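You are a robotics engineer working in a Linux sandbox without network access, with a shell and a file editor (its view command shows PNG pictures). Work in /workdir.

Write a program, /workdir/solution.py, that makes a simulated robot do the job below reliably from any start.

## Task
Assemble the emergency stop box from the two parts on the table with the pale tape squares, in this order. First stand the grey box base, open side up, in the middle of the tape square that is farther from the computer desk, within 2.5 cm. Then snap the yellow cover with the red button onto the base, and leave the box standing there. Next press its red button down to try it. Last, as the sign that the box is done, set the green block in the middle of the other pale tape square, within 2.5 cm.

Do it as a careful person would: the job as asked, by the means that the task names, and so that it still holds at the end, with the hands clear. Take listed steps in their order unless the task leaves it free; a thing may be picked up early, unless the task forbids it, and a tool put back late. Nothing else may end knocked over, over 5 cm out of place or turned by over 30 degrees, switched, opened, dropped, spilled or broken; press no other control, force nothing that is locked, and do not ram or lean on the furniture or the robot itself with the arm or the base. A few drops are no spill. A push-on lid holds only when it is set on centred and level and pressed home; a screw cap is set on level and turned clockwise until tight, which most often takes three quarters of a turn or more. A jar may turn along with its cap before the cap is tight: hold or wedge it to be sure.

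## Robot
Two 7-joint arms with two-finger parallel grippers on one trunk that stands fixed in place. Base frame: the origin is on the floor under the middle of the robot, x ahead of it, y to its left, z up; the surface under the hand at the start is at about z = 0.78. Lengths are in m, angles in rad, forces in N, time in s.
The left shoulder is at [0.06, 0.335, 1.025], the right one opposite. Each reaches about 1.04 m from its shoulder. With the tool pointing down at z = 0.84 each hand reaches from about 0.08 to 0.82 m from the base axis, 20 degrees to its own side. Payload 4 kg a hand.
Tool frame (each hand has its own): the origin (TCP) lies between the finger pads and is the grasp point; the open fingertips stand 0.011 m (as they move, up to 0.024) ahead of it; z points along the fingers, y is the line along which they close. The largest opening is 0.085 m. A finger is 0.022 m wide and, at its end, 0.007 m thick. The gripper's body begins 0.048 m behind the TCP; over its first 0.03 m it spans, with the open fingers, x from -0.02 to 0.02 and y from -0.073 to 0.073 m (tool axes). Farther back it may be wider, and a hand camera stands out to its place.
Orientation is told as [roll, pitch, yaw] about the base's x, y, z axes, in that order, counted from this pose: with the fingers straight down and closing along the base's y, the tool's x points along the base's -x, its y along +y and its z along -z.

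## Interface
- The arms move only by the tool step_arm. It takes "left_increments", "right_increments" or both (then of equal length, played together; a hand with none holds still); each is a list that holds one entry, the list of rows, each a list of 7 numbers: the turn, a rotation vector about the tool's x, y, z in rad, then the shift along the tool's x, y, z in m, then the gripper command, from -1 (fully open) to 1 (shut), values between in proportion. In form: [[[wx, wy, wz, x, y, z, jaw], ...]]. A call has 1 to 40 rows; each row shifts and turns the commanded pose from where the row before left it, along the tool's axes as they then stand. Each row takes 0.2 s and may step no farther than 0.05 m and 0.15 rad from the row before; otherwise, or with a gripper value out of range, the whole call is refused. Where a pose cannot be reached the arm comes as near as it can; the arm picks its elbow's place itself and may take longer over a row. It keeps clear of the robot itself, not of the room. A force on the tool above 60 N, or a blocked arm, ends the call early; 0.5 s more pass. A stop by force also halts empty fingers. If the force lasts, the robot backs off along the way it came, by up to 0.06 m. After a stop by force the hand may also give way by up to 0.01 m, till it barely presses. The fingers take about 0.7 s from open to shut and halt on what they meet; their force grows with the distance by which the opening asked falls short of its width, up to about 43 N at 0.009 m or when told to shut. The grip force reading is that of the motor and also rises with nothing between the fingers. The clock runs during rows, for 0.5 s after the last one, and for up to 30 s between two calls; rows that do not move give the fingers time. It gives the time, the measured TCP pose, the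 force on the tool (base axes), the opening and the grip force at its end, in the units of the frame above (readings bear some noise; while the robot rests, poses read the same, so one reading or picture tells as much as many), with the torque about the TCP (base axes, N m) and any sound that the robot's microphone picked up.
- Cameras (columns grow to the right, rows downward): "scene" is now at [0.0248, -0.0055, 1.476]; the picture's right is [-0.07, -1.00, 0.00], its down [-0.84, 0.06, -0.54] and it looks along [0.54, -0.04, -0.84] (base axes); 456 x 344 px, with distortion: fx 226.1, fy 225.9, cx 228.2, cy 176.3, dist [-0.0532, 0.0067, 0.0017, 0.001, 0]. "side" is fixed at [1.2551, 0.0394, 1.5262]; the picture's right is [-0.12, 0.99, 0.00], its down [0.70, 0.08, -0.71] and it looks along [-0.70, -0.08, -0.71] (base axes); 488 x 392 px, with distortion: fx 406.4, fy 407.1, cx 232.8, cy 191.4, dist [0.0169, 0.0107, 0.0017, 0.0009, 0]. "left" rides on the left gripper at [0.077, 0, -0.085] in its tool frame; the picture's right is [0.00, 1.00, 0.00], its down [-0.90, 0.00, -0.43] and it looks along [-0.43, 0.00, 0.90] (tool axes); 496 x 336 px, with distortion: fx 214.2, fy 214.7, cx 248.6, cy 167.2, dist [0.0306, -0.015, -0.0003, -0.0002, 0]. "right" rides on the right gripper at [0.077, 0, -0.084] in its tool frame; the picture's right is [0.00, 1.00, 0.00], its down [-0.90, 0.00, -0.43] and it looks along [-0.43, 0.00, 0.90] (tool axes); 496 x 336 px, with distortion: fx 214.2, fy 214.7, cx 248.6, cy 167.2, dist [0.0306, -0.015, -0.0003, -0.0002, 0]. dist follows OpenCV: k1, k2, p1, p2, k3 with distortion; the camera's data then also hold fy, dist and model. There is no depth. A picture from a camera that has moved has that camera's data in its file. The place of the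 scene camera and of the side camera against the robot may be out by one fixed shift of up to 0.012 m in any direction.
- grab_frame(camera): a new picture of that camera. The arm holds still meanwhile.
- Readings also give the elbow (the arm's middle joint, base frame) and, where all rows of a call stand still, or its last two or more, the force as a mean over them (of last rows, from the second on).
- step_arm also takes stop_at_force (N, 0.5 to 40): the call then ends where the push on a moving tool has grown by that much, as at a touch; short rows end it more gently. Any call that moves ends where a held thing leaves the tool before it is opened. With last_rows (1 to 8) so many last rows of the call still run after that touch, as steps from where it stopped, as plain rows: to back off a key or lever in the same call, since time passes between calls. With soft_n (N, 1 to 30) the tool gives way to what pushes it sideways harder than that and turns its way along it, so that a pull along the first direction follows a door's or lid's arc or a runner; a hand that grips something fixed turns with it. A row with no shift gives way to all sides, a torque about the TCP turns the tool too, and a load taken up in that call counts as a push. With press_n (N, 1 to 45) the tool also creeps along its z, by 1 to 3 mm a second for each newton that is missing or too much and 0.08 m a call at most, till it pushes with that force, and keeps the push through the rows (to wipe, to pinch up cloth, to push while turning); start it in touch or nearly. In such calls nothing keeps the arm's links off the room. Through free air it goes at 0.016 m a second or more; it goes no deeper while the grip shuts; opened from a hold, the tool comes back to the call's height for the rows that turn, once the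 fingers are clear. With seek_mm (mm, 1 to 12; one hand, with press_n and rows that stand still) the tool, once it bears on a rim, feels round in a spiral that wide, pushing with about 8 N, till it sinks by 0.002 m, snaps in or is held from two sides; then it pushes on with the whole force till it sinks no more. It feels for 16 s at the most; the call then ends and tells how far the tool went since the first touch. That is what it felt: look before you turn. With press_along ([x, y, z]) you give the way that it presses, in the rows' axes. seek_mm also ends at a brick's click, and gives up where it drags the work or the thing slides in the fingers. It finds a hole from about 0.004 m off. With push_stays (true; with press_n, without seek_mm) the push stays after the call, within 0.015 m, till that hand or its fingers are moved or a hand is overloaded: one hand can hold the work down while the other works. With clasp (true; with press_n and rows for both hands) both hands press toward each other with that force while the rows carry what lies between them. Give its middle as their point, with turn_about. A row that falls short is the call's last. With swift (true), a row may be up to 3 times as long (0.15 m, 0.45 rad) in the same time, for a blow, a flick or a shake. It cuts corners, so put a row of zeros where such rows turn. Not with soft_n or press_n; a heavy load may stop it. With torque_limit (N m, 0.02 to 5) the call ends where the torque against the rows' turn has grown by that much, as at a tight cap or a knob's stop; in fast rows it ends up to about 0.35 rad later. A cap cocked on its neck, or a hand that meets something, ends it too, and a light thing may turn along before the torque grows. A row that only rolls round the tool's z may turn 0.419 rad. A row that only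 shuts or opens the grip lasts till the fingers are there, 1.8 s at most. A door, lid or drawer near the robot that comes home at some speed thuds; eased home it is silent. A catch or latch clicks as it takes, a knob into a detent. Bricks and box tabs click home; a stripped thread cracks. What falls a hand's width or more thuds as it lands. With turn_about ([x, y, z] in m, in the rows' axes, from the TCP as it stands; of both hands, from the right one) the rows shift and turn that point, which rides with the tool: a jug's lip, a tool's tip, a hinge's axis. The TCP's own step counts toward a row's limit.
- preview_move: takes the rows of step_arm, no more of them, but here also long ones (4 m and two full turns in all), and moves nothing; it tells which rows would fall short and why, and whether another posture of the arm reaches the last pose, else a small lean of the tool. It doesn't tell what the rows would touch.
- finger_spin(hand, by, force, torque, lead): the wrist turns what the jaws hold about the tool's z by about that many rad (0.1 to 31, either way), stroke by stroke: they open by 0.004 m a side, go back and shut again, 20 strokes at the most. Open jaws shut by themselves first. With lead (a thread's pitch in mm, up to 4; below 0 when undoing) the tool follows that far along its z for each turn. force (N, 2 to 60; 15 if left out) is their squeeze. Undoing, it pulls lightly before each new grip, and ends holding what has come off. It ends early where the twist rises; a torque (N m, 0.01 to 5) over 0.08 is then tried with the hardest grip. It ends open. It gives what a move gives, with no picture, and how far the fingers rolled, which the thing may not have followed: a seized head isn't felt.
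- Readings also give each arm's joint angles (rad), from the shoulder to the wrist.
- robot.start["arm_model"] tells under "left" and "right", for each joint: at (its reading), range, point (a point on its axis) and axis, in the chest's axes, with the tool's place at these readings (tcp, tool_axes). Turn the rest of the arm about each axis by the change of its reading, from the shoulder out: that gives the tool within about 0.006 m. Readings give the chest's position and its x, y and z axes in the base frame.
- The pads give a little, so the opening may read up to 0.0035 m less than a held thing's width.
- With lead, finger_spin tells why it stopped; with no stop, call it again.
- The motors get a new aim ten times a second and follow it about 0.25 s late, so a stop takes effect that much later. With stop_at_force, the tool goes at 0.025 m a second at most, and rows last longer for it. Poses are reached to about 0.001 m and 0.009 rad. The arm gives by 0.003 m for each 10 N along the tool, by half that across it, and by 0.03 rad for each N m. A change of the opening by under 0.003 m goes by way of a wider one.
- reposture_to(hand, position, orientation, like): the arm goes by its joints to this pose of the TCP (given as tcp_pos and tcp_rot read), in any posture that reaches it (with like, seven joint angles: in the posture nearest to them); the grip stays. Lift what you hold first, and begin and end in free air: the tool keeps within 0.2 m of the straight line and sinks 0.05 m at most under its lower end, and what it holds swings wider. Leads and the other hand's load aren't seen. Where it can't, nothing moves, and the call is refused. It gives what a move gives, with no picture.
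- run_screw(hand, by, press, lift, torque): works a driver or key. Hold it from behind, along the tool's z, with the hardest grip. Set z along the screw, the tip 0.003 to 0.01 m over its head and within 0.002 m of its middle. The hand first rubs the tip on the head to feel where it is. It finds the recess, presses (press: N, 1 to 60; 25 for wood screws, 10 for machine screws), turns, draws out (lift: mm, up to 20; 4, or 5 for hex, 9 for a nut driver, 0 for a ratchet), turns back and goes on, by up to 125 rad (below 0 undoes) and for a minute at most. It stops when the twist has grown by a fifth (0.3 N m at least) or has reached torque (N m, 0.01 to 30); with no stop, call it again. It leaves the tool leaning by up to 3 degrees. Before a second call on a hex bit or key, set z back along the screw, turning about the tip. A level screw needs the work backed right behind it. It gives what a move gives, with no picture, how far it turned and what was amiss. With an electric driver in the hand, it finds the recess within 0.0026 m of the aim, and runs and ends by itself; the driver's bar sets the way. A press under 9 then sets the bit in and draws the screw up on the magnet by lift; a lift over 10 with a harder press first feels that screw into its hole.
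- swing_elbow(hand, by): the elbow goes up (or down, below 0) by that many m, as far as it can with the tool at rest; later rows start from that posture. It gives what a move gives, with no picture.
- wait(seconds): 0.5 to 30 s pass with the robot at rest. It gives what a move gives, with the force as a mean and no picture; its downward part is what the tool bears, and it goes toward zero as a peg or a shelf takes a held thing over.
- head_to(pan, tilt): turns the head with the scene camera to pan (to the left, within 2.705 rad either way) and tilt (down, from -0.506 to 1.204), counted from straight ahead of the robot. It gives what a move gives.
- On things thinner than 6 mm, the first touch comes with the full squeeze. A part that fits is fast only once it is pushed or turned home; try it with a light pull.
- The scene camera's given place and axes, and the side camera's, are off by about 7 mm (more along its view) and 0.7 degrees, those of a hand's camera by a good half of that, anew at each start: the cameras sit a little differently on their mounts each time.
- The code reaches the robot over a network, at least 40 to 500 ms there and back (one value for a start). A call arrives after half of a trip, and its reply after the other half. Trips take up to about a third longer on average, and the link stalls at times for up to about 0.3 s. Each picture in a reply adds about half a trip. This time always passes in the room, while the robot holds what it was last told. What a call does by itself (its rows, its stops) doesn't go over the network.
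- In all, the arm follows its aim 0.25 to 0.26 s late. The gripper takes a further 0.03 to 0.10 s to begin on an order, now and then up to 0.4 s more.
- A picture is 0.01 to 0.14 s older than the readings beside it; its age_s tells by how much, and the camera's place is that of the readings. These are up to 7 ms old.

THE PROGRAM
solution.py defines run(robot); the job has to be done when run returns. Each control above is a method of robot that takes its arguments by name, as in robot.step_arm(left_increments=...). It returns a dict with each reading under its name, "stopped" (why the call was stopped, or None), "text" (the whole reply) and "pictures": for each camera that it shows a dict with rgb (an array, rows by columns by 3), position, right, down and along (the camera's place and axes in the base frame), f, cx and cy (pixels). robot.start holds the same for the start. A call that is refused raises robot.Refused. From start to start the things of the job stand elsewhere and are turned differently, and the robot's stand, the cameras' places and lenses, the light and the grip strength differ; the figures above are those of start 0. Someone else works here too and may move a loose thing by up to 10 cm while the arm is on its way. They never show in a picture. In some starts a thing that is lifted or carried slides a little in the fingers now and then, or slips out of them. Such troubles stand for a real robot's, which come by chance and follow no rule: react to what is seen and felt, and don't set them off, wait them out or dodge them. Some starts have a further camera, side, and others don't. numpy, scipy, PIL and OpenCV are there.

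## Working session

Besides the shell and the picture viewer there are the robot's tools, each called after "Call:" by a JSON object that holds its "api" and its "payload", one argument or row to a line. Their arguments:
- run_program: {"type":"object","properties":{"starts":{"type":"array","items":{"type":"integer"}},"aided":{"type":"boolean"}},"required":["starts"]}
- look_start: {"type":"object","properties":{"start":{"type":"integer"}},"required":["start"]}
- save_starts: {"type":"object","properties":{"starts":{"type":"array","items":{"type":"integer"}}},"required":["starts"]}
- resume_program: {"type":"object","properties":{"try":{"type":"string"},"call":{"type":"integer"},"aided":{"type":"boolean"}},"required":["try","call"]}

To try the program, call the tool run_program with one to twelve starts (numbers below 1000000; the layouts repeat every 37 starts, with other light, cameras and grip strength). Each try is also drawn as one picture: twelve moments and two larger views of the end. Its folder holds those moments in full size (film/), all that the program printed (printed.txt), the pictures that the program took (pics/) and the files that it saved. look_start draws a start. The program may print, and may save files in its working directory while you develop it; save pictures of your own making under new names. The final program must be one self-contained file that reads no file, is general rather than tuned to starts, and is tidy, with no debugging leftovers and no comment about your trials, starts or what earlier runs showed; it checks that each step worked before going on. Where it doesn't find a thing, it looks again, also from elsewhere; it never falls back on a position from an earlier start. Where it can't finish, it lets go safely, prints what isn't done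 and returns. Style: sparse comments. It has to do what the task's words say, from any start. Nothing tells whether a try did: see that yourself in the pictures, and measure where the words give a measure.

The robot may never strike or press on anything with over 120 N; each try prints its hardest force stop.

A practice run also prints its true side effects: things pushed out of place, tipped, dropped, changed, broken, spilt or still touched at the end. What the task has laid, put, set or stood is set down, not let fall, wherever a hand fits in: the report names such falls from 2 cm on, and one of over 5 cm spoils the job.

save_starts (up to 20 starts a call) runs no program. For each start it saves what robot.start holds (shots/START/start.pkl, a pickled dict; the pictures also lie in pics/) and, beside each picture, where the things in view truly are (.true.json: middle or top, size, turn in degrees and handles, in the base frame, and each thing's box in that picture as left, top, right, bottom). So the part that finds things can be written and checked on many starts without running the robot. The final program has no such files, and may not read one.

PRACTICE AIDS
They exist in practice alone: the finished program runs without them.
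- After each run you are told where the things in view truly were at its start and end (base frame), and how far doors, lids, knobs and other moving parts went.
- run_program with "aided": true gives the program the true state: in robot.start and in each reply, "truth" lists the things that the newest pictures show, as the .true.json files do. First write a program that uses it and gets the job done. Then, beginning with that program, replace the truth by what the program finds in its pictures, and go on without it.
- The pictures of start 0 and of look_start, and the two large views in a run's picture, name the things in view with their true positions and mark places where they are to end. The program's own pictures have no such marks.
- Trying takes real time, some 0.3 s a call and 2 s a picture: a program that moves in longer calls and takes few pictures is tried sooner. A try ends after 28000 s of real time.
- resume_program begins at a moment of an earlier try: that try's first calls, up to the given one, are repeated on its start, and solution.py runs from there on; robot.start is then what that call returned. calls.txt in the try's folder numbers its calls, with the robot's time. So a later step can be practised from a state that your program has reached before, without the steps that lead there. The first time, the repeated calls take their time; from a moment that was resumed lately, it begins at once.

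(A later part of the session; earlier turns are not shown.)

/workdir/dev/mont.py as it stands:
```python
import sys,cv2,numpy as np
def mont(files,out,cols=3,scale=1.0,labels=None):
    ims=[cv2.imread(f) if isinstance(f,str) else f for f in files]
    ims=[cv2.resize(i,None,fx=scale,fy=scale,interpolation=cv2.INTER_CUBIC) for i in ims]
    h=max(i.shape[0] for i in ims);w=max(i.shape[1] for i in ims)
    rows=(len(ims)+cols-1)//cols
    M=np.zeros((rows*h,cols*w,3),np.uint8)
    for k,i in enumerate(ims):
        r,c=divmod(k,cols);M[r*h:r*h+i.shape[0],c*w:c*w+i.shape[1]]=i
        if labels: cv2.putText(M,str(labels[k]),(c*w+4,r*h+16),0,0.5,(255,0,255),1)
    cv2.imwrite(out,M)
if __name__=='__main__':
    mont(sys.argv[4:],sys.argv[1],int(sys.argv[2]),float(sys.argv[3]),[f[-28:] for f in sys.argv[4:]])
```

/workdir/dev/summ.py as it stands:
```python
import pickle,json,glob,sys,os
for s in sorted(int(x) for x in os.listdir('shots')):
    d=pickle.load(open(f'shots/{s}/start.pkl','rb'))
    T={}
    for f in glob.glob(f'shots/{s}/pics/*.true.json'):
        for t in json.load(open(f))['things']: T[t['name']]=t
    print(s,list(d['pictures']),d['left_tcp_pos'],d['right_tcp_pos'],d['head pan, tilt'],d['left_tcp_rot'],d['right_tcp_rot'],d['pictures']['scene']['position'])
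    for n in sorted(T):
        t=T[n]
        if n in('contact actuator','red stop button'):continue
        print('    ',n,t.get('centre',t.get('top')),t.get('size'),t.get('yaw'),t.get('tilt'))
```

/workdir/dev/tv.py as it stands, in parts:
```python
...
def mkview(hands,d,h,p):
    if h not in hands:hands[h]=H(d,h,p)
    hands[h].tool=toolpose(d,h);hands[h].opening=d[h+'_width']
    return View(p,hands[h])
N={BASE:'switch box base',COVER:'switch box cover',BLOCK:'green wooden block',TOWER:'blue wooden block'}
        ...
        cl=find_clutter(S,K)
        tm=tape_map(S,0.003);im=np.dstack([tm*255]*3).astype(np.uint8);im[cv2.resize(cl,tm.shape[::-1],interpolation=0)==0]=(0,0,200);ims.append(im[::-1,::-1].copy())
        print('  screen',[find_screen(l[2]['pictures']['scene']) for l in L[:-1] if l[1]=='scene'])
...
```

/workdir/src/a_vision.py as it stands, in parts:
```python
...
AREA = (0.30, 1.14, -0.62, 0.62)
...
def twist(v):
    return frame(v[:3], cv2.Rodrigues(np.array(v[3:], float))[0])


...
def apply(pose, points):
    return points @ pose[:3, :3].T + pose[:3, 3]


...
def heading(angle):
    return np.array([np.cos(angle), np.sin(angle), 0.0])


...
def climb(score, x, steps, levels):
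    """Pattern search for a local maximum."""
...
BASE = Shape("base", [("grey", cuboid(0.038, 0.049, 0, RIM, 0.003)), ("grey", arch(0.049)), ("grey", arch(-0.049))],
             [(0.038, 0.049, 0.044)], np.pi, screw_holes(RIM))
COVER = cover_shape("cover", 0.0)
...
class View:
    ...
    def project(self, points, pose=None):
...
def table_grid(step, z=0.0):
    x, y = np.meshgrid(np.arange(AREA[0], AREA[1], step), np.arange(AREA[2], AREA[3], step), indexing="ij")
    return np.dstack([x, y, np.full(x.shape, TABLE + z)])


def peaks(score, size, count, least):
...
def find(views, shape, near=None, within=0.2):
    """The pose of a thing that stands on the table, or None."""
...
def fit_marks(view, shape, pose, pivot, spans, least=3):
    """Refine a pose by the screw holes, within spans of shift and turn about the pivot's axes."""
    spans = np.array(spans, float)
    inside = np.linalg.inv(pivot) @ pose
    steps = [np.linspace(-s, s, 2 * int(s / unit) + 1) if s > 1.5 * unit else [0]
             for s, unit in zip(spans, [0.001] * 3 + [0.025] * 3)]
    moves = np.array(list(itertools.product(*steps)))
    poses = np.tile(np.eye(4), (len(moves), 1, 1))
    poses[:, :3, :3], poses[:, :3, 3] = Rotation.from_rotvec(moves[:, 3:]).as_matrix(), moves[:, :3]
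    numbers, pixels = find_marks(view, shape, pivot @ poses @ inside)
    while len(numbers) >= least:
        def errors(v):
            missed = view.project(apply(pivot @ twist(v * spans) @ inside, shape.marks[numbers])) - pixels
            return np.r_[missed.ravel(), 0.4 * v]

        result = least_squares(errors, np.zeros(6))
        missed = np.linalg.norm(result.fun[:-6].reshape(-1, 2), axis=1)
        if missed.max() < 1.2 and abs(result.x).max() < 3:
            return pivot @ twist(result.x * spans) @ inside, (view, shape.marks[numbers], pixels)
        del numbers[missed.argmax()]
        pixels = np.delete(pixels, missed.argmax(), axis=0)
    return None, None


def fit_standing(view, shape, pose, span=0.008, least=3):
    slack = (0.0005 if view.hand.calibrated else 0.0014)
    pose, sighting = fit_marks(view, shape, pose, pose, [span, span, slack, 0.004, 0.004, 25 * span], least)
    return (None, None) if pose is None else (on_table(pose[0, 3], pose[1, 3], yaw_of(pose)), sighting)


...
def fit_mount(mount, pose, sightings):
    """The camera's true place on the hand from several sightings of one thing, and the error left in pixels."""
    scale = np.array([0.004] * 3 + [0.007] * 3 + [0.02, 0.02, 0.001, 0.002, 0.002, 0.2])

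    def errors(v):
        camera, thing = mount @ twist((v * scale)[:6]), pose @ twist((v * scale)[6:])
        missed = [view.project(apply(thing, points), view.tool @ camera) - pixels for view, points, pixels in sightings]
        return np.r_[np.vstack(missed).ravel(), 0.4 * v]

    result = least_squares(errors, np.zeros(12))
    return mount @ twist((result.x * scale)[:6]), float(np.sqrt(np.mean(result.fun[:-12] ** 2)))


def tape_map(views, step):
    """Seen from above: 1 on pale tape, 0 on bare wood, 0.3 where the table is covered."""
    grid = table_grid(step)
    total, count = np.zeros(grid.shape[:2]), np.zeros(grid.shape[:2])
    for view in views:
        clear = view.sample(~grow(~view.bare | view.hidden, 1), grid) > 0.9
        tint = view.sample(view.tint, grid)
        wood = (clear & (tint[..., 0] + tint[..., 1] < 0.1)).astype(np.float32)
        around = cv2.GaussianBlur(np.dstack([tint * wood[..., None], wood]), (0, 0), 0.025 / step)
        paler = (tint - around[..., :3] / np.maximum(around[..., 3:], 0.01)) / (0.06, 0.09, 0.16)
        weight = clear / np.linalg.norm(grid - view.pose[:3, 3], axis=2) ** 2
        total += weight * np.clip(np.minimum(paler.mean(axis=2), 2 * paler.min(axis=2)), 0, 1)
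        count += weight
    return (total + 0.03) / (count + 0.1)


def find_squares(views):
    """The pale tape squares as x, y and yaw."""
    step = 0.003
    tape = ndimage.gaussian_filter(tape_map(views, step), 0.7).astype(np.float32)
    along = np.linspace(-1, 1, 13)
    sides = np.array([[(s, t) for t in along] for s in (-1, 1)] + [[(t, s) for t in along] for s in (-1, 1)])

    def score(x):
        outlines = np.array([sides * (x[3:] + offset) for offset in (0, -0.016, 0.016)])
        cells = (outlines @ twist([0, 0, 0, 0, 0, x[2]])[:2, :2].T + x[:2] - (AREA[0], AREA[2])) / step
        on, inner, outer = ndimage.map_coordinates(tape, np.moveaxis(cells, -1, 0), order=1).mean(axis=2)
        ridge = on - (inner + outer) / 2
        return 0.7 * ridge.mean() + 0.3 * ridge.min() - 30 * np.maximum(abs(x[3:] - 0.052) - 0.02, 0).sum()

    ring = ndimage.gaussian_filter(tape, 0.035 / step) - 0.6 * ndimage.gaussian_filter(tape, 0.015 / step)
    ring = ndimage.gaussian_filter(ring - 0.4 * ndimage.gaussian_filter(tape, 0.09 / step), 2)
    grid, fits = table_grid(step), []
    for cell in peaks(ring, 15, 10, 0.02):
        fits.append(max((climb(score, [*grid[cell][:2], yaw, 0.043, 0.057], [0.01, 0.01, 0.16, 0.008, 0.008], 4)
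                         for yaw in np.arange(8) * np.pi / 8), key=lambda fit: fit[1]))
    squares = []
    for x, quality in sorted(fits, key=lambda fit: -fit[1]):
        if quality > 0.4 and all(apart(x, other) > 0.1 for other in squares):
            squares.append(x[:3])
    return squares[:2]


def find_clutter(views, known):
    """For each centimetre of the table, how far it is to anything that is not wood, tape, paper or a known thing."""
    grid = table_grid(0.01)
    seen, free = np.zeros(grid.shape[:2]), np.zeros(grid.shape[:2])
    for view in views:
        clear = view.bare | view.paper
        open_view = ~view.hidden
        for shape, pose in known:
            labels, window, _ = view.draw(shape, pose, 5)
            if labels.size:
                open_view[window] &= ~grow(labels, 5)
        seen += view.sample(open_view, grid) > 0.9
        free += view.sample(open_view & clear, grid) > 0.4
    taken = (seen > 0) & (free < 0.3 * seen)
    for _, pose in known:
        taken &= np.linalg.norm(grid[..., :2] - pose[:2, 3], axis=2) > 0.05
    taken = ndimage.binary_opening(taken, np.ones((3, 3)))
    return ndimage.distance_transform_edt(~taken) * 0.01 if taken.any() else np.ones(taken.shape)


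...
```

```bash
cd /workdir; python dev/tv.py; python dev/summ.py | head -45
```

```text
runs/009_start10/log.pkl 1.6
   base [ 0.5 -3.   1.6] 0.82 4.0
   cover [-2.   0.5  2. ] 0.66 3.2
   green block [0.5 0.  4.8] 0.76 0.4
   tower [-2.  0. 38.] 0.81 0.8
  sq [array([-3.5,  0.5]), array([ 0.5, 30.5])] 3.6
  screen [array([0.7, 0.8, 1. ]), None, array([1.3, 1.1, 1. ]), array([1.4, 1.2, 1. ]), array([1.3, 1. , 1. ])]
     cover [-5.5  4.  -0.8] 0.93 [-5.   4.1 -0.2] 4
     cover [-6.5 -1.   0. ] 0.95 [-6.9 -0.9 -0.1] 4
     cover [-4.5 -4.5  0. ] 0.91 [-4.3 -5.1 -0.1] 4
     mount [ 3.9 -5.1 -1.3] [-0.7  1.8 -0.4] 0.09 [array([-0.1, -0.2, -0.1]), array([-0.3, -0.2, -0. ]), array([-0.1, -0.2, -0. ])]
     base [-1.5 -4.   1.3] 0.92 [-0.8 -3.4  0.4] 3
     base [-2.  -2.5  1. ] 0.91 None None
     block [-1.  -5.   4.5] 0.86 None None
runs/009_start3/log.pkl 1.2
   base [ 3.5  3.  -0.7] 0.83 3.3
   cover [1.  1.5 0. ] 0.74 2.8
   green block [  4.5   1.5 -15.1] 0.72 0.3
   tower [-0.5  0.5  2.1] 0.87 0.8
  sq [array([1. , 3.5]), array([-1.7,  4.3])] 3.5
  screen [array([0.7, 0.8, 1. ]), None, array([1.4, 1.1, 1. ]), array([1.4, 1.1, 1. ]), array([1.4, 1.1, 1. ])]
     cover [ 2.   3.5 -0.3] 0.95 [ 1.9  3.5 -0.1] 4
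     cover [ 0.   3.  -0.8] 0.95 [-0.4  3.3 -0.2] 4
     cover [-2.5  1.5  0.3] 0.94 [-2.7  1.8 -0.1] 4
     mount [1.6 1.9 1.1] [1.2 6.6 0.5] 0.17 [array([ 0.3,  0.3, -0.2]), array([ 0.5, -0.1, -0.2]), array([ 0.2,  0.2, -0.1])]
     block [3.  0.  0.1] 0.83 None None
runs/009_start6/log.pkl 1.3
   base [-1.   5.   1.9] 0.82 3.9
   cover [-0.5  1.   2. ] 0.72 3.2
   green block [0.  2.5 1. ] 0.7 0.4
   tower [ -4.5   2.  -10.5] 0.81 0.8
  sq [array([-1.7,  5.5]), array([-0.7, 36.8])] 3.7
  screen [array([1.1, 0.9, 1. ]), None, array([1.4, 1.2, 1. ]), array([1.4, 1.1, 1. ]), array([1.4, 1.1, 1. ])]
     cover [0.  2.5 0. ] 0.93 None None
     cover [-2.   1.   1.1] 0.92 None None
     cover [-2.5  0.5  0.3] 0.9 None None
     base [-1.   3.5 -0.3] 0.95 [-0.9  2.9  0.3] 4
     base [1.  3.  0.3] 0.94 [1.5 2.2 0.3] 4
     mount [ 2.6 -0.1  2.6] [ 1.2  2.  -0.1] 0.14 [array([-0.4, -0.3,  0.3]), array([-0.4, -0.3,  0.3])]
     block [ 0.   0.  -5.5] 0.82 None None
runs/009_start9/log.pkl 0.9
   base [-2.   1.   0.9] 0.85 4.0
   cover [-3.  1.  0.] 0.72 2.5
   green block [-2.   0.   1.9] 0.8 0.4
   tower [-4.5  1.   4.1] 0.86 0.7
  sq [array([0. , 1.8]), array([-5. ,  2.8])] 2.9
  screen [array([0.6, 0.8, 1. ]), None, array([1.3, 1.1, 1. ]), array([1.3, 1.1, 1. ]), array([1.2, 1.1, 1. ])]
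     cover [-3.5  3.   0.8] 0.94 [-3.3  3.5  0.1] 4
     cover [-4.   0.   1.1] 0.94 [-4.9 -0.5  0.2] 4
     cover [-3.  -3.5 -0.3] 0.92 [-3.3 -3.5  0.1] 4
     mount [ 2.9 -3.3 -1.9] [1.3 3.  0.2] 0.1 [array([ 0.2, -0.1,  0.1]), array([ 0.2, -0.2,  0.2]), array([ 0.1, -0.1,  0.1])]
     block [-1.5  1.   4.2] 0.86 None None
0 ['scene', 'right', 'left', 'side'] [0.4365, 0.144, 1.0641] [0.4135, -0.2009, 1.1148] [-0.068, 0.995] [0.0, 0.0, 0.0] [0.0, 0.0, 0.0] [ 0.0248 -0.0055  1.476 ]
     far tape square [0.568, 0.095, 0.78] [0.08, 0.124] 0.0 None
     green wooden block [0.899, 0.188, 0.797] [0.035, 0.035, 0.035] -136.0 0
     near tape square [0.731, -0.213, 0.78] [0.084, 0.112] 0.0 None
     switch box base [0.518, -0.04, 0.802] [0.076, 0.098, 0.044] -148.0 0
     switch box cover [0.57, -0.27, 0.803] [0.076, 0.098, 0.046] 0.0 0
1 ['scene', 'right', 'left', 'side'] [0.3612, 0.1049, 1.1436] [0.3877, -0.2477, 1.1123] [-0.183, 0.913] [0.0, 0.0, 0.0] [0.002, -0.002, 0.0] [ 0.0297 -0.0159  1.4829]
     far tape square [0.568, 0.095, 0.78] [0.08, 0.124] 0.0 None
     green wooden block [0.884, 0.136, 0.797] [0.035, 0.035, 0.035] -9.0 0
     near tape square [0.731, -0.213, 0.78] [0.084, 0.112] 0.0 None
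     switch box base [0.626, -0.081, 0.802] [0.076, 0.098, 0.044] 74.0 0
     switch box cover [0.57, -0.27, 0.803] [0.076, 0.098, 0.046] 0.0 0
2 ['scene', 'right', 'left', 'side'] [0.5001, 0.2123, 1.04] [0.4274, -0.1697, 1.0576] [-0.213, 0.799] [0.0, 0.0, 0.0] [0.0, 0.0, 0.0] [ 0.0366 -0.02    1.4933]
     far tape square [0.668, 0.195, 0.78] [0.08, 0.124] 0.0 None
     green wooden block [0.83, 0.214, 0.797] [0.035, 0.035, 0.035] 140.0 0
     near tape square [0.831, -0.113, 0.78] [0.084, 0.112] 0.0 None
     switch box base [0.606, 0.092, 0.802] [0.076, 0.098, 0.044] 40.0 0
     switch box cover [0.67, -0.17, 0.803] [0.076, 0.098, 0.046] 0.0 0
3 ['scene', 'right', 'left', 'side'] [0.4588, 0.2912, 1.0698] [0.4453, -0.1148, 1.0562] [0.023, 0.824] [0.0, 0.0, 0.0] [0.0, 0.0, 0.0] [0.0371 0.002  1.4909]
     far tape square [0.668, 0.195, 0.78] [0.08, 0.124] 0.0 None
     green wooden block [0.958, 0.238, 0.797] [0.035, 0.035, 0.035] -60.0 0
     near tape square [0.831, -0.113, 0.78] [0.084, 0.112] 0.0 None
     switch box base [0.802, 0.268, 0.802] [0.076, 0.098, 0.044] 13.0 0
     switch box cover [0.67, -0.17, 0.803] [0.076, 0.098, 0.046] 0.0 0
4 ['scene', 'right', 'left', 'side'] [0.4517, 0.3023, 1.0698] [0.3616, -0.1036, 1.1441] [0.171, 0.899] [0.0, 0.0, 0.0] [0.0, 0.0, 0.0] [0.0309 0.015  1.4842]
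     far tape square [0.618, 0.245, 0.78] [0.08, 0.124] 0.0 None
     green wooden block [0.753, 0.193, 0.797] [0.035, 0.035, 0.035] 21.0 0
     near tape square [0.781, -0.063, 0.78] [0.084, 0.112] 0.0 None
     switch box base [0.558, 0.293, 0.802] [0.076, 0.098, 0.044] -97.0 0
     switch box cover [0.62, -0.12, 0.803] [0.076, 0.098, 0.046] 0.0 0
5 ['scene', 'right', 'left', 'side'] [0.3995, 0.2278, 1.1407] [0.4384, -0.1391, 1.0957] [-0.108, 0.773] [0.0, 0.0, 0.0] [0.0, 0.0, 0.0] [ 0.0398 -0.0104  1.4959]
     far tape square [0.668, 0.195, 0.78] [0.08, 0.124] 0.0 None
     green wooden block [0.875, 0.271, 0.797] [0.035, 0.035, 0.035] -26.0 0
     near tape square [0.831, -0.113, 0.78] [0.084, 0.112] 0.0 None
     switch box base [0.695, 0.053, 0.802] [0.076, 0.098, 0.044] -162.0 0
     switch box cover [0.67, -0.17, 0.803] [0.076, 0.098, 0.046] 0.0 0
6 ['scene', 'right', 'left', 'side'] [0.4325, 0.1563, 1.1284] [0.4174, -0.193, 1.1317] [0.318, 1.011] [0.0, 0.0, 0.0] [0.0, 0.0, 0.0] [0.0197 0.0248 1.4747]
     far tape square [0.668, 0.195, 0.78] [0.08, 0.124] 0.0 None
     green wooden block [0.768, 0.015, 0.797] [0.035, 0.035, 0.035] -128.0 0
     near tape square [0.831, -0.113, 0.78] [0.084, 0.112] 0.0 None
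     switch box base [0.722, 0.126, 0.802] [0.076, 0.098, 0.044] -141.0 0
     switch box cover [0.67, -0.17, 0.803] [0.076, 0.098, 0.046] 0.0 0
7 ['scene', 'right', 'left', 'side'] [0.412, 0.2045, 1.0842] [0.5084, -0.1914, 1.045] [0.225, 0.897] [0.0, -0.002, 0.0] [0.0, 0.0, 0.0] [0.0301 0.0196 1.4843]
     block tray [0.655, -0.49, 0.793] [0.23, 0.15, 0.026] 0.0 0
     far tape square [0.618, 0.245, 0.78] [0.08, 0.124] 0.0 NoneTraceback (most recent call last):
  File "/workdir/dev/summ.py", line 7, in <module>
    print(s,list(d['pictures']),d['left_tcp_pos'],d['right_tcp_pos'],d['head pan, tilt'],d['left_tcp_rot'],d['right_tcp_rot'],d['pictures']['scene']['position'])
    ~~~~~^^^^^^^^^^^^^^^^^^^^^^^^^^^^^^^^^^^^^^^^^^^^^^^^^^^^^^^^^^^^^^^^^^^^^^^^^^^^^^^^^^^^^^^^^^^^^^^^^^^^^^^^^^^^^^^^^^^^^^^^^^^^^^^^^^^^^^^^^^^^^^^^^^^^^^^^
BrokenPipeError: [Errno 32] Broken pipe
```

View /workdir/start0/pics/000_scene.png

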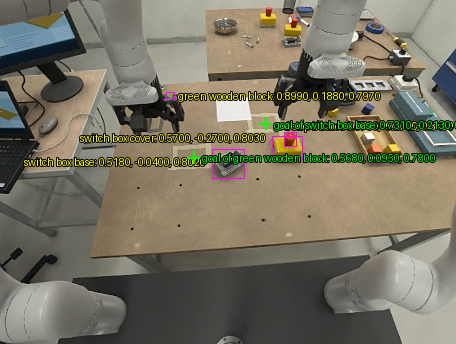

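```bash
cd /workdir; cat > dev/t2.py <<'E'
from tv import *
ims=[]
for f,tags in (('runs/009_start6/log.pkl',('cover',)),('runs/009_start10/log.pkl',('base','cover'))):
    L=pickle.load(open(f,'rb'));T=L[-1];hands={}
    for l in L[:-1]:
        if l[0] in tags:
            v=mkview(hands,l[3],l[1],l[2]['pictures'][l[1]])
            sh=COVER if l[0]=='cover' else BASE
            c=v.project(np.array(T[N[sh]]['centre'])).astype(int)
            im=v.rgb[max(c[1]-75,0):c[1]+75,c[0]-75:c[0]+75,::-1].astype(np.uint8).copy()
            ims.append(im)
mont(ims,'dev/m1.png',4,2.4)
E
PYTHONPATH=$PYTHONPATH:dev python dev/t2.py
```

```text
(no output)
```

View /workdir/dev/m1.png

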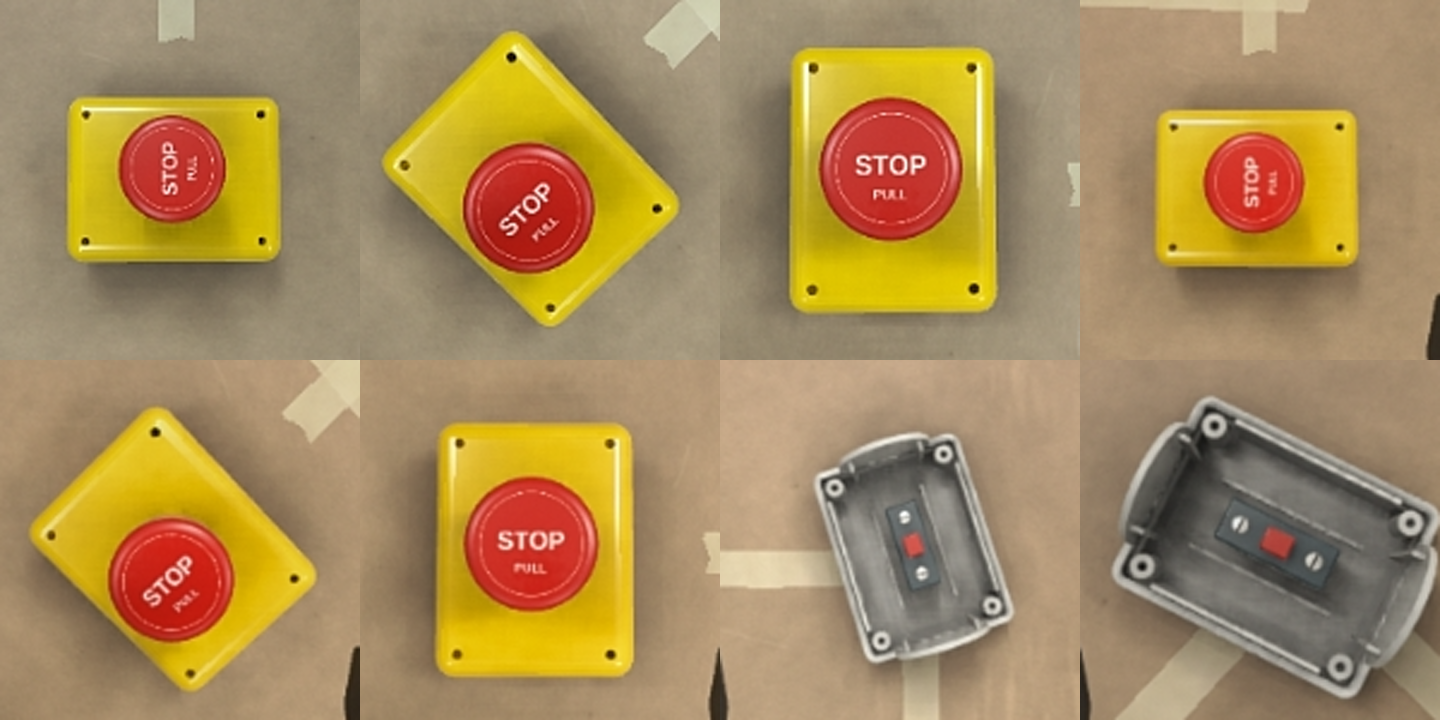

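```bash
cd /workdir; cat > dev/t2.py <<'E'
from tv import *
import a_vision as A
np.set_printoptions(precision=2)
fm=A.find_marks
def dbg(view,shape,poses):
    n,p=fm(view,shape,poses);print('   marks',n,p.ravel());return n,p
A.find_marks=dbg
ls=A.least_squares
def dls(f,x):
    r=ls(f,x);print('   fit',r.x,r.fun[:-6]);return r
A.least_squares=dls
for f,tags in (('runs/009_start6/log.pkl',('cover',)),('runs/009_start10/log.pkl',('base',))):
    L=pickle.load(open(f,'rb'));T=L[-1];hands={}
    for l in L[:-1]:
        if l[1]=='scene':continue
        p=l[2]['pictures'][l[1]]
        v=mkview(hands,l[3],l[1],p)
        if l[0] in tags:
            sh=COVER if l[0]=='cover' else BASE
            print({k:p[k] for k in p if k in('f','fy','cx','cy','dist')})
            q=find([v],sh,np.array(T[N[sh]]['centre']))
            print(v.project(apply(q,sh.marks)).ravel())
            fit_standing(v,sh,q)
E
PYTHONPATH=$PYTHONPATH:dev python dev/t2.py
```

```text
{'f': 214.2, 'cx': 248.6, 'cy': 167.2, 'fy': 214.7, 'dist': array([ 0.03, -0.01, -0.  , -0.  ,  0.  ])}
[279.57 187.1  208.57 187.02 279.27 136.21 209.12 136.06]
   marks [0, 1, 2, 3] [280.66 187.95 207.17 188.06 280.19 135.3  207.42 135.41]
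   fit [-0.06  0.03  3.74  0.03 -0.08  0.02] [-0.47 -0.32  0.42 -0.24 -0.5   0.3   0.55  0.29]
   fit [-0.07 -0.01  3.12 -0.07  0.04  0.01] [-0.39 -0.26  0.76 -0.26 -0.37  0.54]
{'f': 214.2, 'cx': 248.6, 'cy': 167.2, 'fy': 214.7, 'dist': array([ 0.03, -0.01, -0.  , -0.  ,  0.  ])}
[251.73 219.92 192.59 163.82 293.69 179.44 234.56 120.05]
   marks [0, 2] [250.85 221.77 295.23 180.45]
{'f': 214.2, 'cx': 248.6, 'cy': 167.2, 'fy': 214.7, 'dist': array([ 0.03, -0.01, -0.  , -0.  ,  0.  ])}
[212.39 210.46 212.6  122.16 276.76 209.96 275.55 121.83]
   marks [0, 2] [210.99 213.37 278.32 212.83]
{'f': 214.2, 'cx': 248.6, 'cy': 167.2, 'fy': 214.7, 'dist': array([ 0.03, -0.01, -0.  , -0.  ,  0.  ])}
[264.97 131.97 285.49 192.46 221.53 146.28 241.4  207.23]
   marks [0, 1, 2, 3] [265.63 129.84 285.85 192.81 220.57 144.03 239.97 207.37]
   fit [ 0.02 -0.13  3.44 -0.07  0.04 -0.08] [-0.17  0.68 -0.49 -0.36  0.43  0.35  0.24 -0.62]
   fit [ 0.04 -0.1   2.72  0.02 -0.07 -0.08] [-0.69 -0.16  0.5   0.69  0.2  -0.5 ]
{'f': 214.2, 'cx': 248.6, 'cy': 167.2, 'fy': 214.7, 'dist': array([ 0.03, -0.01, -0.  , -0.  ,  0.  ])}
[227.91 120.39 305.84 158.2  199.92 176.44 278.68 215.31]
   marks [1] [309.04 158.47]
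```

```bash
cd /workdir; python - <<'E'
import re
s=open('src/a_vision.py').read()
s=s.replace("""    steps = [np.linspace(-s, s, 2 * int(s / unit) + 1) if s > 1.5 * unit else [0]
             for s, unit in zip(spans, [0.001] * 3 + [0.025] * 3)]""","""    steps = [np.linspace(-s, s, 2 * int(s / unit) + 1) if s > 1.5 * unit else [0]
             for s, unit in zip(spans, [0.001, 0.001, 0.002] + [0.025] * 3)]""")
s=s.replace("slack = (0.0005 if view.hand.calibrated else 0.0014)","slack = 0.001 if view.hand.calibrated else 0.01")
s=s.replace("scale = np.array([0.004] * 3 + [0.007] * 3 +","scale = np.array([0.004, 0.004, 0.007] + [0.007] * 3 +")
open('src/a_vision.py','w').write(s)
E
python dev/tv.py | grep -v screen
```

```text
runs/009_start10/log.pkl 1.6
   base [ 0.5 -3.   1.6] 0.82 3.8
   cover [-2.   0.5  2. ] 0.66 3.0
   green block [0.5 0.  4.8] 0.76 0.4
   tower [-2.  0. 38.] 0.81 0.8
  sq [array([-3.5,  0.5]), array([ 0.5, 30.5])] 3.6
     cover [-5.5  4.  -0.8] 0.93 [-4.9  4.1 -0.2] 4
     cover [-6.5 -1.   0. ] 0.95 [-6.9 -0.9 -0.1] 4
     cover [-4.5 -4.5  0. ] 0.91 [-4.3 -5.1 -0.1] 4
     mount [ 3.9 -5.1 -1.3] [-0.6  1.8 -0.4] 0.09 [array([-0.1, -0.2, -0.1]), array([-0.3, -0.2, -0. ]), array([-0.1, -0.2, -0. ])]
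     base [-1.5 -4.   1.3] 0.92 [-0.7 -3.4  0.4] 4
     base [-2.  -2.5  1. ] 0.91 [-2.6 -2.2  0.5] 4
     mount [-2.3  0.1  8.9] [-0.3 -1.9  0. ] 0.05 [array([-0.4, -0.6,  0.4]), array([-0.4, -0.6,  0.5])]
     block [-1.  -2.   2.2] 0.83 None None
runs/009_start3/log.pkl 1.3
   base [ 3.5  3.  -0.7] 0.83 3.5
   cover [1.  1.5 0. ] 0.74 3.4
   green block [  4.5   1.5 -15.1] 0.72 0.3
   tower [-0.5  0.5  2.1] 0.87 0.7
  sq [array([1. , 3.5]), array([-1.7,  4.3])] 3.6
     cover [ 2.   3.5 -0.3] 0.95 [ 1.8  3.5 -0.1] 4
     cover [ 0.   3.  -0.8] 0.95 [-0.4  3.3 -0.2] 4
     cover [-2.5  1.5  0.3] 0.94 [-2.7  1.8 -0.1] 4
     mount [1.6 1.9 1.1] [1.2 6.7 0.6] 0.17 [array([ 0.3,  0.3, -0.2]), array([ 0.5, -0.1, -0.2]), array([ 0.2,  0.2, -0.1])]
     block [3.  0.  0.1] 0.83 None None
runs/009_start6/log.pkl 1.3
   base [-1.   5.   1.9] 0.82 4.8
   cover [-0.5  1.   2. ] 0.72 3.5
   green block [0.  2.5 1. ] 0.7 0.4
   tower [ -4.5   2.  -10.5] 0.81 0.9
  sq [array([-1.7,  5.5]), array([-0.7, 36.8])] 4.3
     cover [0.  2.5 0. ] 0.93 [-0.7  2.6  0.2] 4
     cover [-2.   1.   1.1] 0.92 [-1.1  2.2  0.2] 4
     cover [-2.5  0.5  0.3] 0.9 [-2.2 -0.7  0.2] 4
     mount [ 1.9 -0.5  7.8] [-0.3  2.3  0.5] 0.07 [array([0.2, 0.2, 0.2]), array([0.2, 0.1, 0.2]), array([0.1, 0.2, 0.1])]
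     base [-1.   3.5 -0.3] 0.95 [-0.9  2.9  0.3] 4
     base [1.  3.  0.3] 0.94 [1.4 2.2 0.3] 4
     mount [ 2.6 -0.1  2.7] [ 1.2  2.  -0.1] 0.14 [array([-0.4, -0.3,  0.3]), array([-0.4, -0.3,  0.3])]
     block [ 0.   0.  -5.5] 0.82 None None
runs/009_start9/log.pkl 1.0
   base [-2.   1.   0.9] 0.85 4.2
   cover [-3.  1.  0.] 0.72 2.7
   green block [-2.   0.   1.9] 0.8 0.4
   tower [-4.5  1.   4.1] 0.86 0.7
  sq [array([0. , 1.8]), array([-5. ,  2.8])] 3.9
     cover [-3.5  3.   0.8] 0.94 [-3.3  3.5  0.1] 4
     cover [-4.   0.   1.1] 0.94 [-5.  -0.5  0.2] 4
     cover [-3.  -3.5 -0.3] 0.92 [-3.3 -3.5  0.1] 4
     mount [ 2.9 -3.2 -2. ] [1.4 2.9 0.2] 0.1 [array([ 0.2, -0.1,  0.1]), array([ 0.2, -0.2,  0.2]), array([ 0.1, -0.1,  0.1])]
     block [-1.5  1.   4.2] 0.86 None None
```

View /workdir/dev/m1.png

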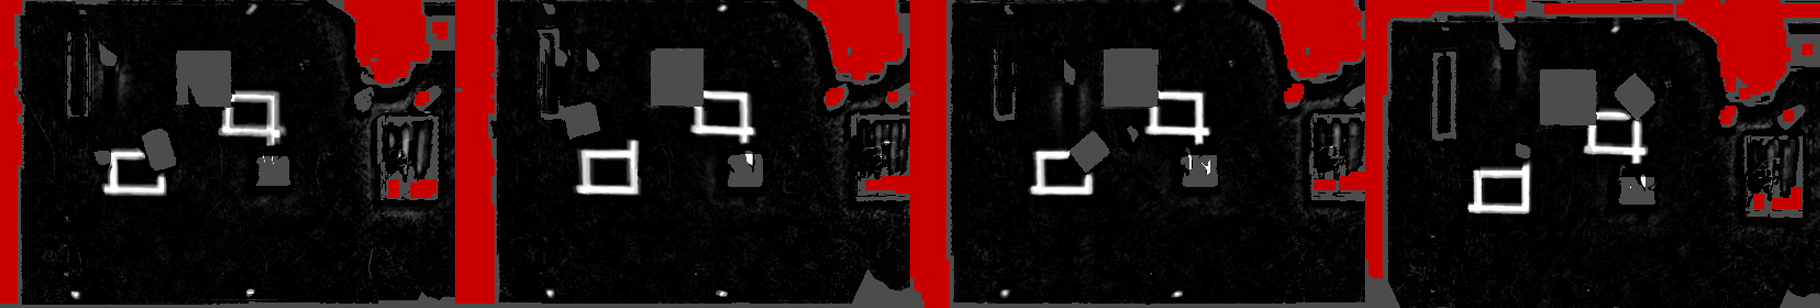

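```bash
cd /workdir; python - <<'E'
s=open('src/a_vision.py').read()
a=s.index("def find_squares(views):");b=s.index("def find_clutter")
new='''def find_squares(views):
    """The pale tape squares as x, y and yaw, the clearest first."""
    step = 0.003
    tape = ndimage.gaussian_filter(tape_map(views, step), 0.7).astype(np.float32)
    along = np.linspace(-1, 1, 25)
    sides = np.array([[(s, t) for t in along] for s in (-1, 1)] + [[(t, s) for t in along] for s in (-1, 1)])

    def outlines(x):
        rings = np.array([sides * np.add(x[3:], offset) for offset in (0, -0.016, 0.016)])
        return (rings @ twist([0, 0, 0, 0, 0, x[2]])[:2, :2].T + x[:2]) / step

    def score(x):
        cells = np.moveaxis(outlines(x) - np.divide((AREA[0], AREA[2]), step), -1, 0)
        on, inner, outer = ndimage.map_coordinates(tape, cells, order=1).mean(axis=2)
        ridge = on - (inner + outer) / 2
        return 0.8 * ridge.mean() + 0.2 * ridge.min()

    halves = itertools.combinations_with_replacement(np.arange(0.036, 0.075, 0.007), 2)
    forms = [(yaw, *half) for half in halves for yaw in np.arange(16) * np.pi / 16]
    best, chosen = np.zeros_like(tape), np.zeros(tape.shape, int)
    for number, form in enumerate(forms):
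        kernel = np.zeros((91, 91), np.float32)
        for ring, weight in zip(np.round(outlines(np.r_[0, 0, form])).astype(int) + 45, (1, -0.5, -0.5)):
            np.add.at(kernel, (ring[..., 0], ring[..., 1]), weight / sides[..., 0].size)
        response = cv2.filter2D(tape, -1, kernel)
        chosen[response > best] = number
        best = np.maximum(best, response)
    grid = table_grid(step)
    fits = [climb(score, [*grid[cell][:2], *forms[chosen[cell]]], [0.003, 0.003, 0.06, 0.003, 0.003], 3)
            for cell in peaks(best, 60, 4, 0.3)]
    return [x[:3] for x, quality in sorted(fits, key=lambda fit: -fit[1]) if quality > 0.42][:2]


'''
s=s[:a]+new+s[b:]
open('src/a_vision.py','w').write(s)
E
cat > dev/t2.py <<'E'
from tv import *
import a_vision as A
cl=A.climb
def dc(*a):
    r=cl(*a);print('     ',np.round(r[0]*1000),round(r[1],2));return r
A.climb=dc
for f in sorted(glob.glob('runs/009*/log.pkl')):
    L=pickle.load(open(f,'rb'));T=L[-1];hands={};t0=time.time()
    V=[(l[0],mkview(hands,l[3],l[1],l[2]['pictures'][l[1]])) for l in L[:-1] if l[1]!='scene']
    S=[v for t,v in V if t in('start','near','far')]
    t0=time.time();sq=find_squares(S);print('  sq',[min(((q[:2]-T[n]['top'][:2])*1000 for n in('near tape square','far tape square')),key=np.linalg.norm) for q in sq],round(time.time()-t0,1))
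E
PYTHONPATH=$PYTHONPATH:dev python dev/t2.py; python - <<'E'
import json,glob
t=json.load(open('/workdir/shots/7/pics/000_scene.true.json'))
print(json.dumps(t)[:2500])
E
```

```text
      [ 668.  275. 1571.   35.   48.] 0.54
      [828. -63.   0.  46.  61.] 0.59
  sq [array([-3. ,  0.3]), array([ 0.3, 29.8])] 9.3
      [669. 198.   0.  48.  65.] 0.75
      [ 830. -108.  -15.   47.   61.] 0.68
  sq [array([1. , 3.3]), array([-1.5,  4.5])] 9.4
      [ 830. -108.  -15.   47.   61.] 0.72
      [668. 201.   0.  48.  65.] 0.61
  sq [array([-1.5,  5.3]), array([-0.5,  5.5])] 9.1
      [618. 247.   0.  48.  65.] 0.85
      [776. -60. -45.  47.  60.] 0.65
  sq [array([0., 2.]), array([-4.7,  2.5])] 9.4
{"time_s": 0.0, "things": [{"name": "switch box base", "centre": [0.617, 0.162, 0.802], "size": [0.076, 0.098, 0.044], "yaw": -122.0, "tilt": 0, "foot_top_z": [0.78, 0.824], "box": [209, 150, 240, 177]}, {"name": "near tape square", "top": [0.781, -0.063, 0.78], "size": [0.084, 0.112], "yaw": 0.0}, {"name": "red stop button", "centre": [0.62, -0.12, 0.845], "handles": [[0.62, -0.12, 0.858]], "moves": "slides", "axis": [0.0, 0.0, -1.0], "now": 0.0, "shut_open": [0.0, 0.004], "box": [297, 159, 310, 173]}, {"name": "green wooden block", "centre": [0.876, 0.338, 0.797], "size": [0.035, 0.035, 0.035], "yaw": 26.0, "tilt": 0, "foot_top_z": [0.78, 0.815]}, {"name": "far tape square", "top": [0.618, 0.245, 0.78], "size": [0.08, 0.124], "yaw": 0.0}, {"name": "switch box cover", "centre": [0.62, -0.12, 0.803], "size": [0.076, 0.098, 0.046], "yaw": 0.0, "tilt": 0, "foot_top_z": [0.78, 0.825], "box": [285, 161, 315, 188]}, {"name": "contact actuator", "centre": [0.617, 0.162, 0.808], "moves": "slides", "axis": [0.0, 0.0, -1.0], "now": -0.0, "shut_open": [0.0, 0.004]}, {"name": "orange wooden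 block", "centre": [0.577, -0.456, 0.802], "size": [0.035, 0.035, 0.035], "yaw": -7.0, "tilt": 0, "foot_top_z": [0.785, 0.82], "box": [391, 193, 408, 208]}, {"name": "white wooden block", "centre": [0.641, -0.454, 0.802], "size": [0.035, 0.035, 0.035], "yaw": 5.0, "tilt": 0, "foot_top_z": [0.785, 0.82], "box": [386, 178, 404, 193]}, {"name": "yellow wooden block", "centre": [0.575, -0.526, 0.802], "size": [0.035, 0.035, 0.035], "yaw": 4.0, "tilt": 0, "foot_top_z": [0.785, 0.82], "box": [411, 197, 431, 212]}, {"name": "block tray", "centre": [0.655, -0.49, 0.793], "size": [0.23, 0.15, 0.026], "yaw": 0.0, "tilt": 0, "foot_top_z": [0.78, 0.806], "box": [375, 157, 435, 220]}, {"name": "yellow wooden block", "centre": [0.81, -0.365, 0.797], "size": [0.035, 0.035, 0.035], "yaw": 22.0, "tilt": 0, "foot_top_z": [0.78, 0.815], "box": [355, 143, 365, 156]}]}
```

```bash
cd /workdir; python - <<'E'
s=open('src/a_vision.py').read()
a=s.index("def find_squares(views):");b=s.index("def find_clutter")
new='''def find_squares(views):
    """The pale tape squares as x, y and yaw, the clearest first."""
    step = 0.003
    tape, covered = (ndimage.gaussian_filter(layer, 0.7).astype(np.float32) for layer in tape_map(views, step))
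    along = np.linspace(-1, 1, 25)
    sides = np.array([[(s, t) for t in along] for s in (-1, 1)] + [[(t, s) for t in along] for s in (-1, 1)])

    def outlines(x):
        rings = np.array([sides * np.add(x[3:], offset) for offset in (0, -0.016, 0.016)])
        return (rings @ twist([0, 0, 0, 0, 0, x[2]])[:2, :2].T + x[:2]) / step

    def score(x, benefit=0.7):
        cells = np.moveaxis(outlines(x) - np.divide((AREA[0], AREA[2]), step), -1, 0)
        on, inner, outer = ndimage.map_coordinates(tape, cells, order=1).mean(axis=2)
        ridge = on - (inner + outer) / 2 + benefit * ndimage.map_coordinates(covered, cells[:, 0], order=1).mean(axis=1)
        return 0.6 * ridge.mean() + 0.4 * ridge.min() - 30 * np.maximum(abs(x[3:] - 0.056) - 0.02, 0).sum()

    forms = [(yaw, 0.048, length) for length in (0.054, 0.064) for yaw in np.arange(16) * np.pi / 16]
    responses = []
    for form in forms:
        kernel = np.zeros((71, 71), np.float32)
        for ring, weight in zip(np.round(outlines(np.r_[0, 0, form])).astype(int) + 35, (1, -0.5, -0.5)):
            np.add.at(kernel, (ring[..., 0], ring[..., 1]), weight / sides[..., 0].size)
        responses.append(cv2.filter2D(tape, -1, kernel))
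    grid, fits = table_grid(step), []
    for cell in peaks(np.max(responses, axis=0), 60, 4, 0.2):
        x = np.array([*grid[cell][:2], *forms[np.argmax([response[cell] for response in responses])]])
        for _ in range(2):
            for side in range(4):
                outward = np.r_[heading(x[2] + side * np.pi / 2), 1 - side % 2, side % 2] / 2
                x = max((x + shift * outward for shift in np.arange(-0.04, 0.041, 0.004)), key=score)
            x, quality = climb(score, x, [0.002, 0.002, 0.06, 0.002, 0.002], 3)
        if quality > 0.5 and score(x, 0) > 0.25:
            fits.append((quality, x[:3]))
    return [x for _, x in sorted(fits, key=lambda fit: -fit[0])][:2]


'''
s=s[:a]+new+s[b:]
s=s.replace('''"""Seen from above: 1 on pale tape, 0 on bare wood, 0.3 where the table is covered."""''','''"""Seen from above: where there is pale tape, and where the table is covered."""''')
s=s.replace("return (total + 0.03) / (count + 0.1)","return total / (count + 0.1), 0.1 / (count + 0.1)")
open('src/a_vision.py','w').write(s)
E
sed -i 's/tm=tape_map(S,0.003);/tm=tape_map(S,0.003)[0];/' dev/tv.py
PYTHONPATH=$PYTHONPATH:dev python dev/t2.py
```

```text
      [669. 245.   0.  48.  65.] 0.73
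      [669. 245.   0.  48.  65.] 0.73
      [829. -62.   0.  45.  61.] 0.64
      [829. -62.   0.  45.  61.] 0.64
      [ 915.    6. 1451.   76.   36.] 0.33
      [901.  34. 971.  60.  36.] 0.5
  sq [array([1., 0.]), array([-2.5,  1. ])] 1.6
      [669. 199.   0.  49.  64.] 0.72
      [669. 199.   0.  49.  64.] 0.72
      [ 830. -108.  -15.   47.   61.] 0.75
      [ 830. -108.  -15.   47.   61.] 0.75
      [ 578.  221. 1571.   57.   44.] 0.16
      [ 586.  204. 1541.   74.   36.] 0.17
  sq [array([-1.,  5.]), array([1., 4.])] 1.5
      [ 830. -107.  -30.   47.   61.] 0.79
      [ 830. -107.  -30.   47.   61.] 0.79
      [668. 201.   0.  49.  65.] 0.76
      [668. 201.   0.  49.  65.] 0.76
      [ 572.  228. 1571.   54.   48.] 0.16
      [ 584.  209. 1556.   74.   36.] 0.17
  sq [array([-1.5,  5.5]), array([0., 6.])] 1.7
      [618. 247.   0.  48.  65.] 0.84
      [618. 247.   0.  48.  65.] 0.84
      [776. -59. -15.  47.  60.] 0.75
      [776. -59. -15.  47.  60.] 0.75
  sq [array([0., 2.]), array([-5. ,  3.5])] 1.5
```

```bash
cd /workdir; grep -h -i -E "stop|heard" runs/00[5-8]*/printed.txt | cut -c1-420 | head -24; python - <<'E'
import json,glob,pickle,numpy as np
out={}
for s in range(37):
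    T={}
    for f in glob.glob(f'/workdir/shots/{s}/pics/*.true.json'):
        for t in json.load(open(f))['things']:
            c=t.get('centre',t.get('top'))
            T[t['name']+('' if t['name'] not in T or T[t['name']].get('centre',T[t['name']].get('top'))==c else str(c))]=t
    tw=[t['centre'] for t in T.values() if 'centre' in t and t['centre'][2]>0.83 and 'block' in t['name'] and t['centre'][0]<1.2]
    g=lambda n:T[n].get('centre',T[n].get('top'))[:2]+[T[n]['yaw']]
    out[s]=dict(base=g('switch box base'),cover=g('switch box cover'),block=g('green wooden block'),box_sq=g('near tape square'),block_sq=g('far tape square'),tower=tw[0][:2] if tw else None)
    o=out[s];print(s,o['base'],o['block'],o['tower'],o['box_sq'][:2])
json.dump(out,open('/workdir/dev/layouts.json','w'))
E
```

```text
STOP stopped in row 5 (right hand): the force on the tool changed by as much as was asked; the commanded pose now lies on the row's line, as far along as the tool got
set 18.8 [0.7214, -0.2144, 0.8038] [0.002, 0.501, -2.939] F [0.1, -0.5, 0.4] T [0.05, -0.02, 0.04] w 0.0763 stopped in row 5 (right hand): the force on the tool changed by as much as was asked; the commanded pose now lies on the row's line, as far along as the tool got ["stopped in row 5 (right hand): the force on the tool changed by as much as was asked; the commanded pose now lies on the row's line, as far along as
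STOP stopped in row 11 (right hand): the force on the tool changed by as much as was asked; the commanded pose now lies on the row's line, as far along as the tool got
set 42.6 [0.713, -0.2162, 0.834] [-0.003, 0.501, -2.935] F [0.3, -0.7, -1.9] T [0.02, 0.06, 0.01] w 0.0762 stopped in row 11 (right hand): the force on the tool changed by as much as was asked; the commanded pose now lies on the row's line, as far along as the tool got ['heard: snap', "stopped in row 11 (right hand): the force on the tool changed by as much as was asked; the commanded pose now lies on the row's line,
press 45 55.6 [0.723, -0.2148, 0.8207] [0.004, 0.545, -2.934] F [-0.1, -1.4, 0.7] T [-0.04, 0.12, -0.06] w 0.0762 stopped in row 8 (right hand): the arm was blocked; the commanded pose is now the measured one ['stops so far: 1', 'stopped in row 8 (right hand): the arm was blocked; the commanded pose is now the measured one']
unload 57.1 [0.7225, -0.2153, 0.8225] [0.004, 0.546, -2.934] F [-0.2, 1.0, -1.4] T [-0.02, 0.04, 0.01] w 0.0762 None ['stops so far: 1']
pull 59.1 [0.7237, -0.2153, 0.837] [0.004, 0.546, -2.934] F [0.4, 0.1, -1.6] T [0.01, 0.04, 0.0] w 0.0762 None ['stops so far: 1']
STOP stopped in row 8 (right hand): the force on the tool changed by as much as was asked; the commanded pose now lies on the row's line, as far along as the tool got
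set 62.0 [0.7222, -0.2137, 0.8213] [0.003, 0.545, -2.934] F [1.2, -0.1, -0.1] T [0.0, 0.06, 0.01] w 0.0762 stopped in row 8 (right hand): the force on the tool changed by as much as was asked; the commanded pose now lies on the row's line, as far along as the tool got ['stops so far: 1', "stopped in row 8 (right hand): the force on the tool changed by as much as was asked; the commanded pose now lies on the row's lin
STOP stopped in row 8 (right hand): the force on the tool changed by as much as was asked; the commanded pose now lies on the row's line, as far along as the tool got
touch 69.4 [0.7264, -0.2123, 0.9096] [-0.002, 0.499, -2.937] F [0.4, 0.5, 0.8] T [-0.05, 0.0, 0.02] w 0.0 stopped in row 8 (right hand): the force on the tool changed by as much as was asked; the commanded pose now lies on the row's line, as far along as the tool got ['stops so far: 1', "stopped in row 8 (right hand): the force on the tool changed by as much as was asked; the commanded pose now lies on the row's line
push 70.7 [0.7264, -0.2123, 0.9095] [-0.002, 0.501, -2.937] F [-0.5, -1.1, 3.0] T [-0.02, 0.02, 0.03] w 0.0 None ['stops so far: 1']
push 71.9 [0.7269, -0.2123, 0.9093] [-0.002, 0.503, -2.937] F [-1.5, -1.3, 4.7] T [-0.04, 0.01, -0.01] w 0.0 None ['stops so far: 1']
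push 73.2 [0.7276, -0.2121, 0.9092] [-0.002, 0.505, -2.937] F [-2.1, -0.2, 7.1] T [0.0, 0.03, 0.05] w 0.0 None ['stops so far: 1']
push 74.4 [0.7277, -0.212, 0.9049] [0.0, 0.507, -2.937] F [0.4, -0.3, 4.0] T [0.02, 0.0, 0.02] w 0.0 None ['heard: click', 'stops so far: 1']
push 75.6 [0.7277, -0.212, 0.9048] [0.0, 0.504, -2.937] F [0.0, -0.6, 6.3] T [-0.03, -0.02, 0.01] w 0.0 None ['stops so far: 1']
push 76.9 [0.7277, -0.212, 0.9047] [0.0, 0.506, -2.937] F [-3.0, -0.3, 9.6] T [-0.01, 0.03, -0.02] w 0.0 None ['stops so far: 1']
push 78.1 [0.7277, -0.2121, 0.9047] [-0.002, 0.509, -2.936] F [-2.4, 0.3, 11.3] T [0.03, 0.0, 0.0] w 0.0 None ['stops so far: 1']
up 79.4 [0.7266, -0.2122, 0.9388] [0.006, 0.49, -2.925] F [0.2, -0.2, 0.1] T [0.02, -0.02, -0.02] w 0.0 None ['stops so far: 1']
0 [0.518, -0.04, -148.0] [0.899, 0.188, -136.0] None [0.731, -0.213]
1 [0.626, -0.081, 74.0] [0.884, 0.136, -9.0] None [0.731, -0.213]
2 [0.606, 0.092, 40.0] [0.83, 0.214, 140.0] None [0.831, -0.113]
3 [0.802, 0.268, 13.0] [0.958, 0.238, -60.0] None [0.831, -0.113]
4 [0.558, 0.293, -97.0] [0.753, 0.193, 21.0] None [0.781, -0.063]
5 [0.695, 0.053, -162.0] [0.875, 0.271, -26.0] None [0.831, -0.113]
6 [0.722, 0.126, -141.0] [0.768, 0.015, -128.0] None [0.831, -0.113]
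7 [0.617, 0.162, -122.0] [0.876, 0.338, 26.0] None [0.781, -0.063]
8 [0.73, 0.063, 163.0] [0.851, 0.221, -17.0] None [0.781, -0.163]
9 [0.875, -0.115, -47.0] [0.725, 0.189, 164.0] None [0.781, -0.063]
10 [0.727, 0.186, 107.0] [0.706, 0.335, -75.0] None [0.831, -0.063]
11 [0.819, 0.254, -81.0] [0.592, 0.173, 17.0] None [0.831, -0.063]
12 [0.597, 0.052, 14.0] [0.853, 0.19, -82.0] None [0.831, -0.113]
13 [0.552, 0.058, 132.0] [0.944, 0.209, 43.0] None [0.781, -0.113]
14 [0.628, 0.039, 160.0] [0.903, 0.185, -53.0] None [0.881, -0.113]
15 [0.672, 0.092, 157.0] [0.805, 0.285, 161.0] None [0.831, -0.063]
16 [0.712, -0.076, -4.0] [0.841, 0.178, 85.0] None [0.831, -0.163]
17 [0.849, 0.1, -71.0] [0.758, 0.006, -43.0] [0.917, 0.238] [0.781, -0.163]
18 [0.8, 0.181, 106.0] [0.592, 0.199, 64.0] None [0.831, -0.163]
19 [0.575, 0.143, 159.0] [0.759, 0.169, -33.0] None [0.831, -0.063]
20 [0.692, 0.119, 40.0] [0.848, 0.067, 105.0] None [0.831, -0.163]Traceback (most recent call last):
  File "<stdin>", line 11, in <module>
  File "<stdin>", line 10, in <lambda>
KeyError: 'switch box cover'
```

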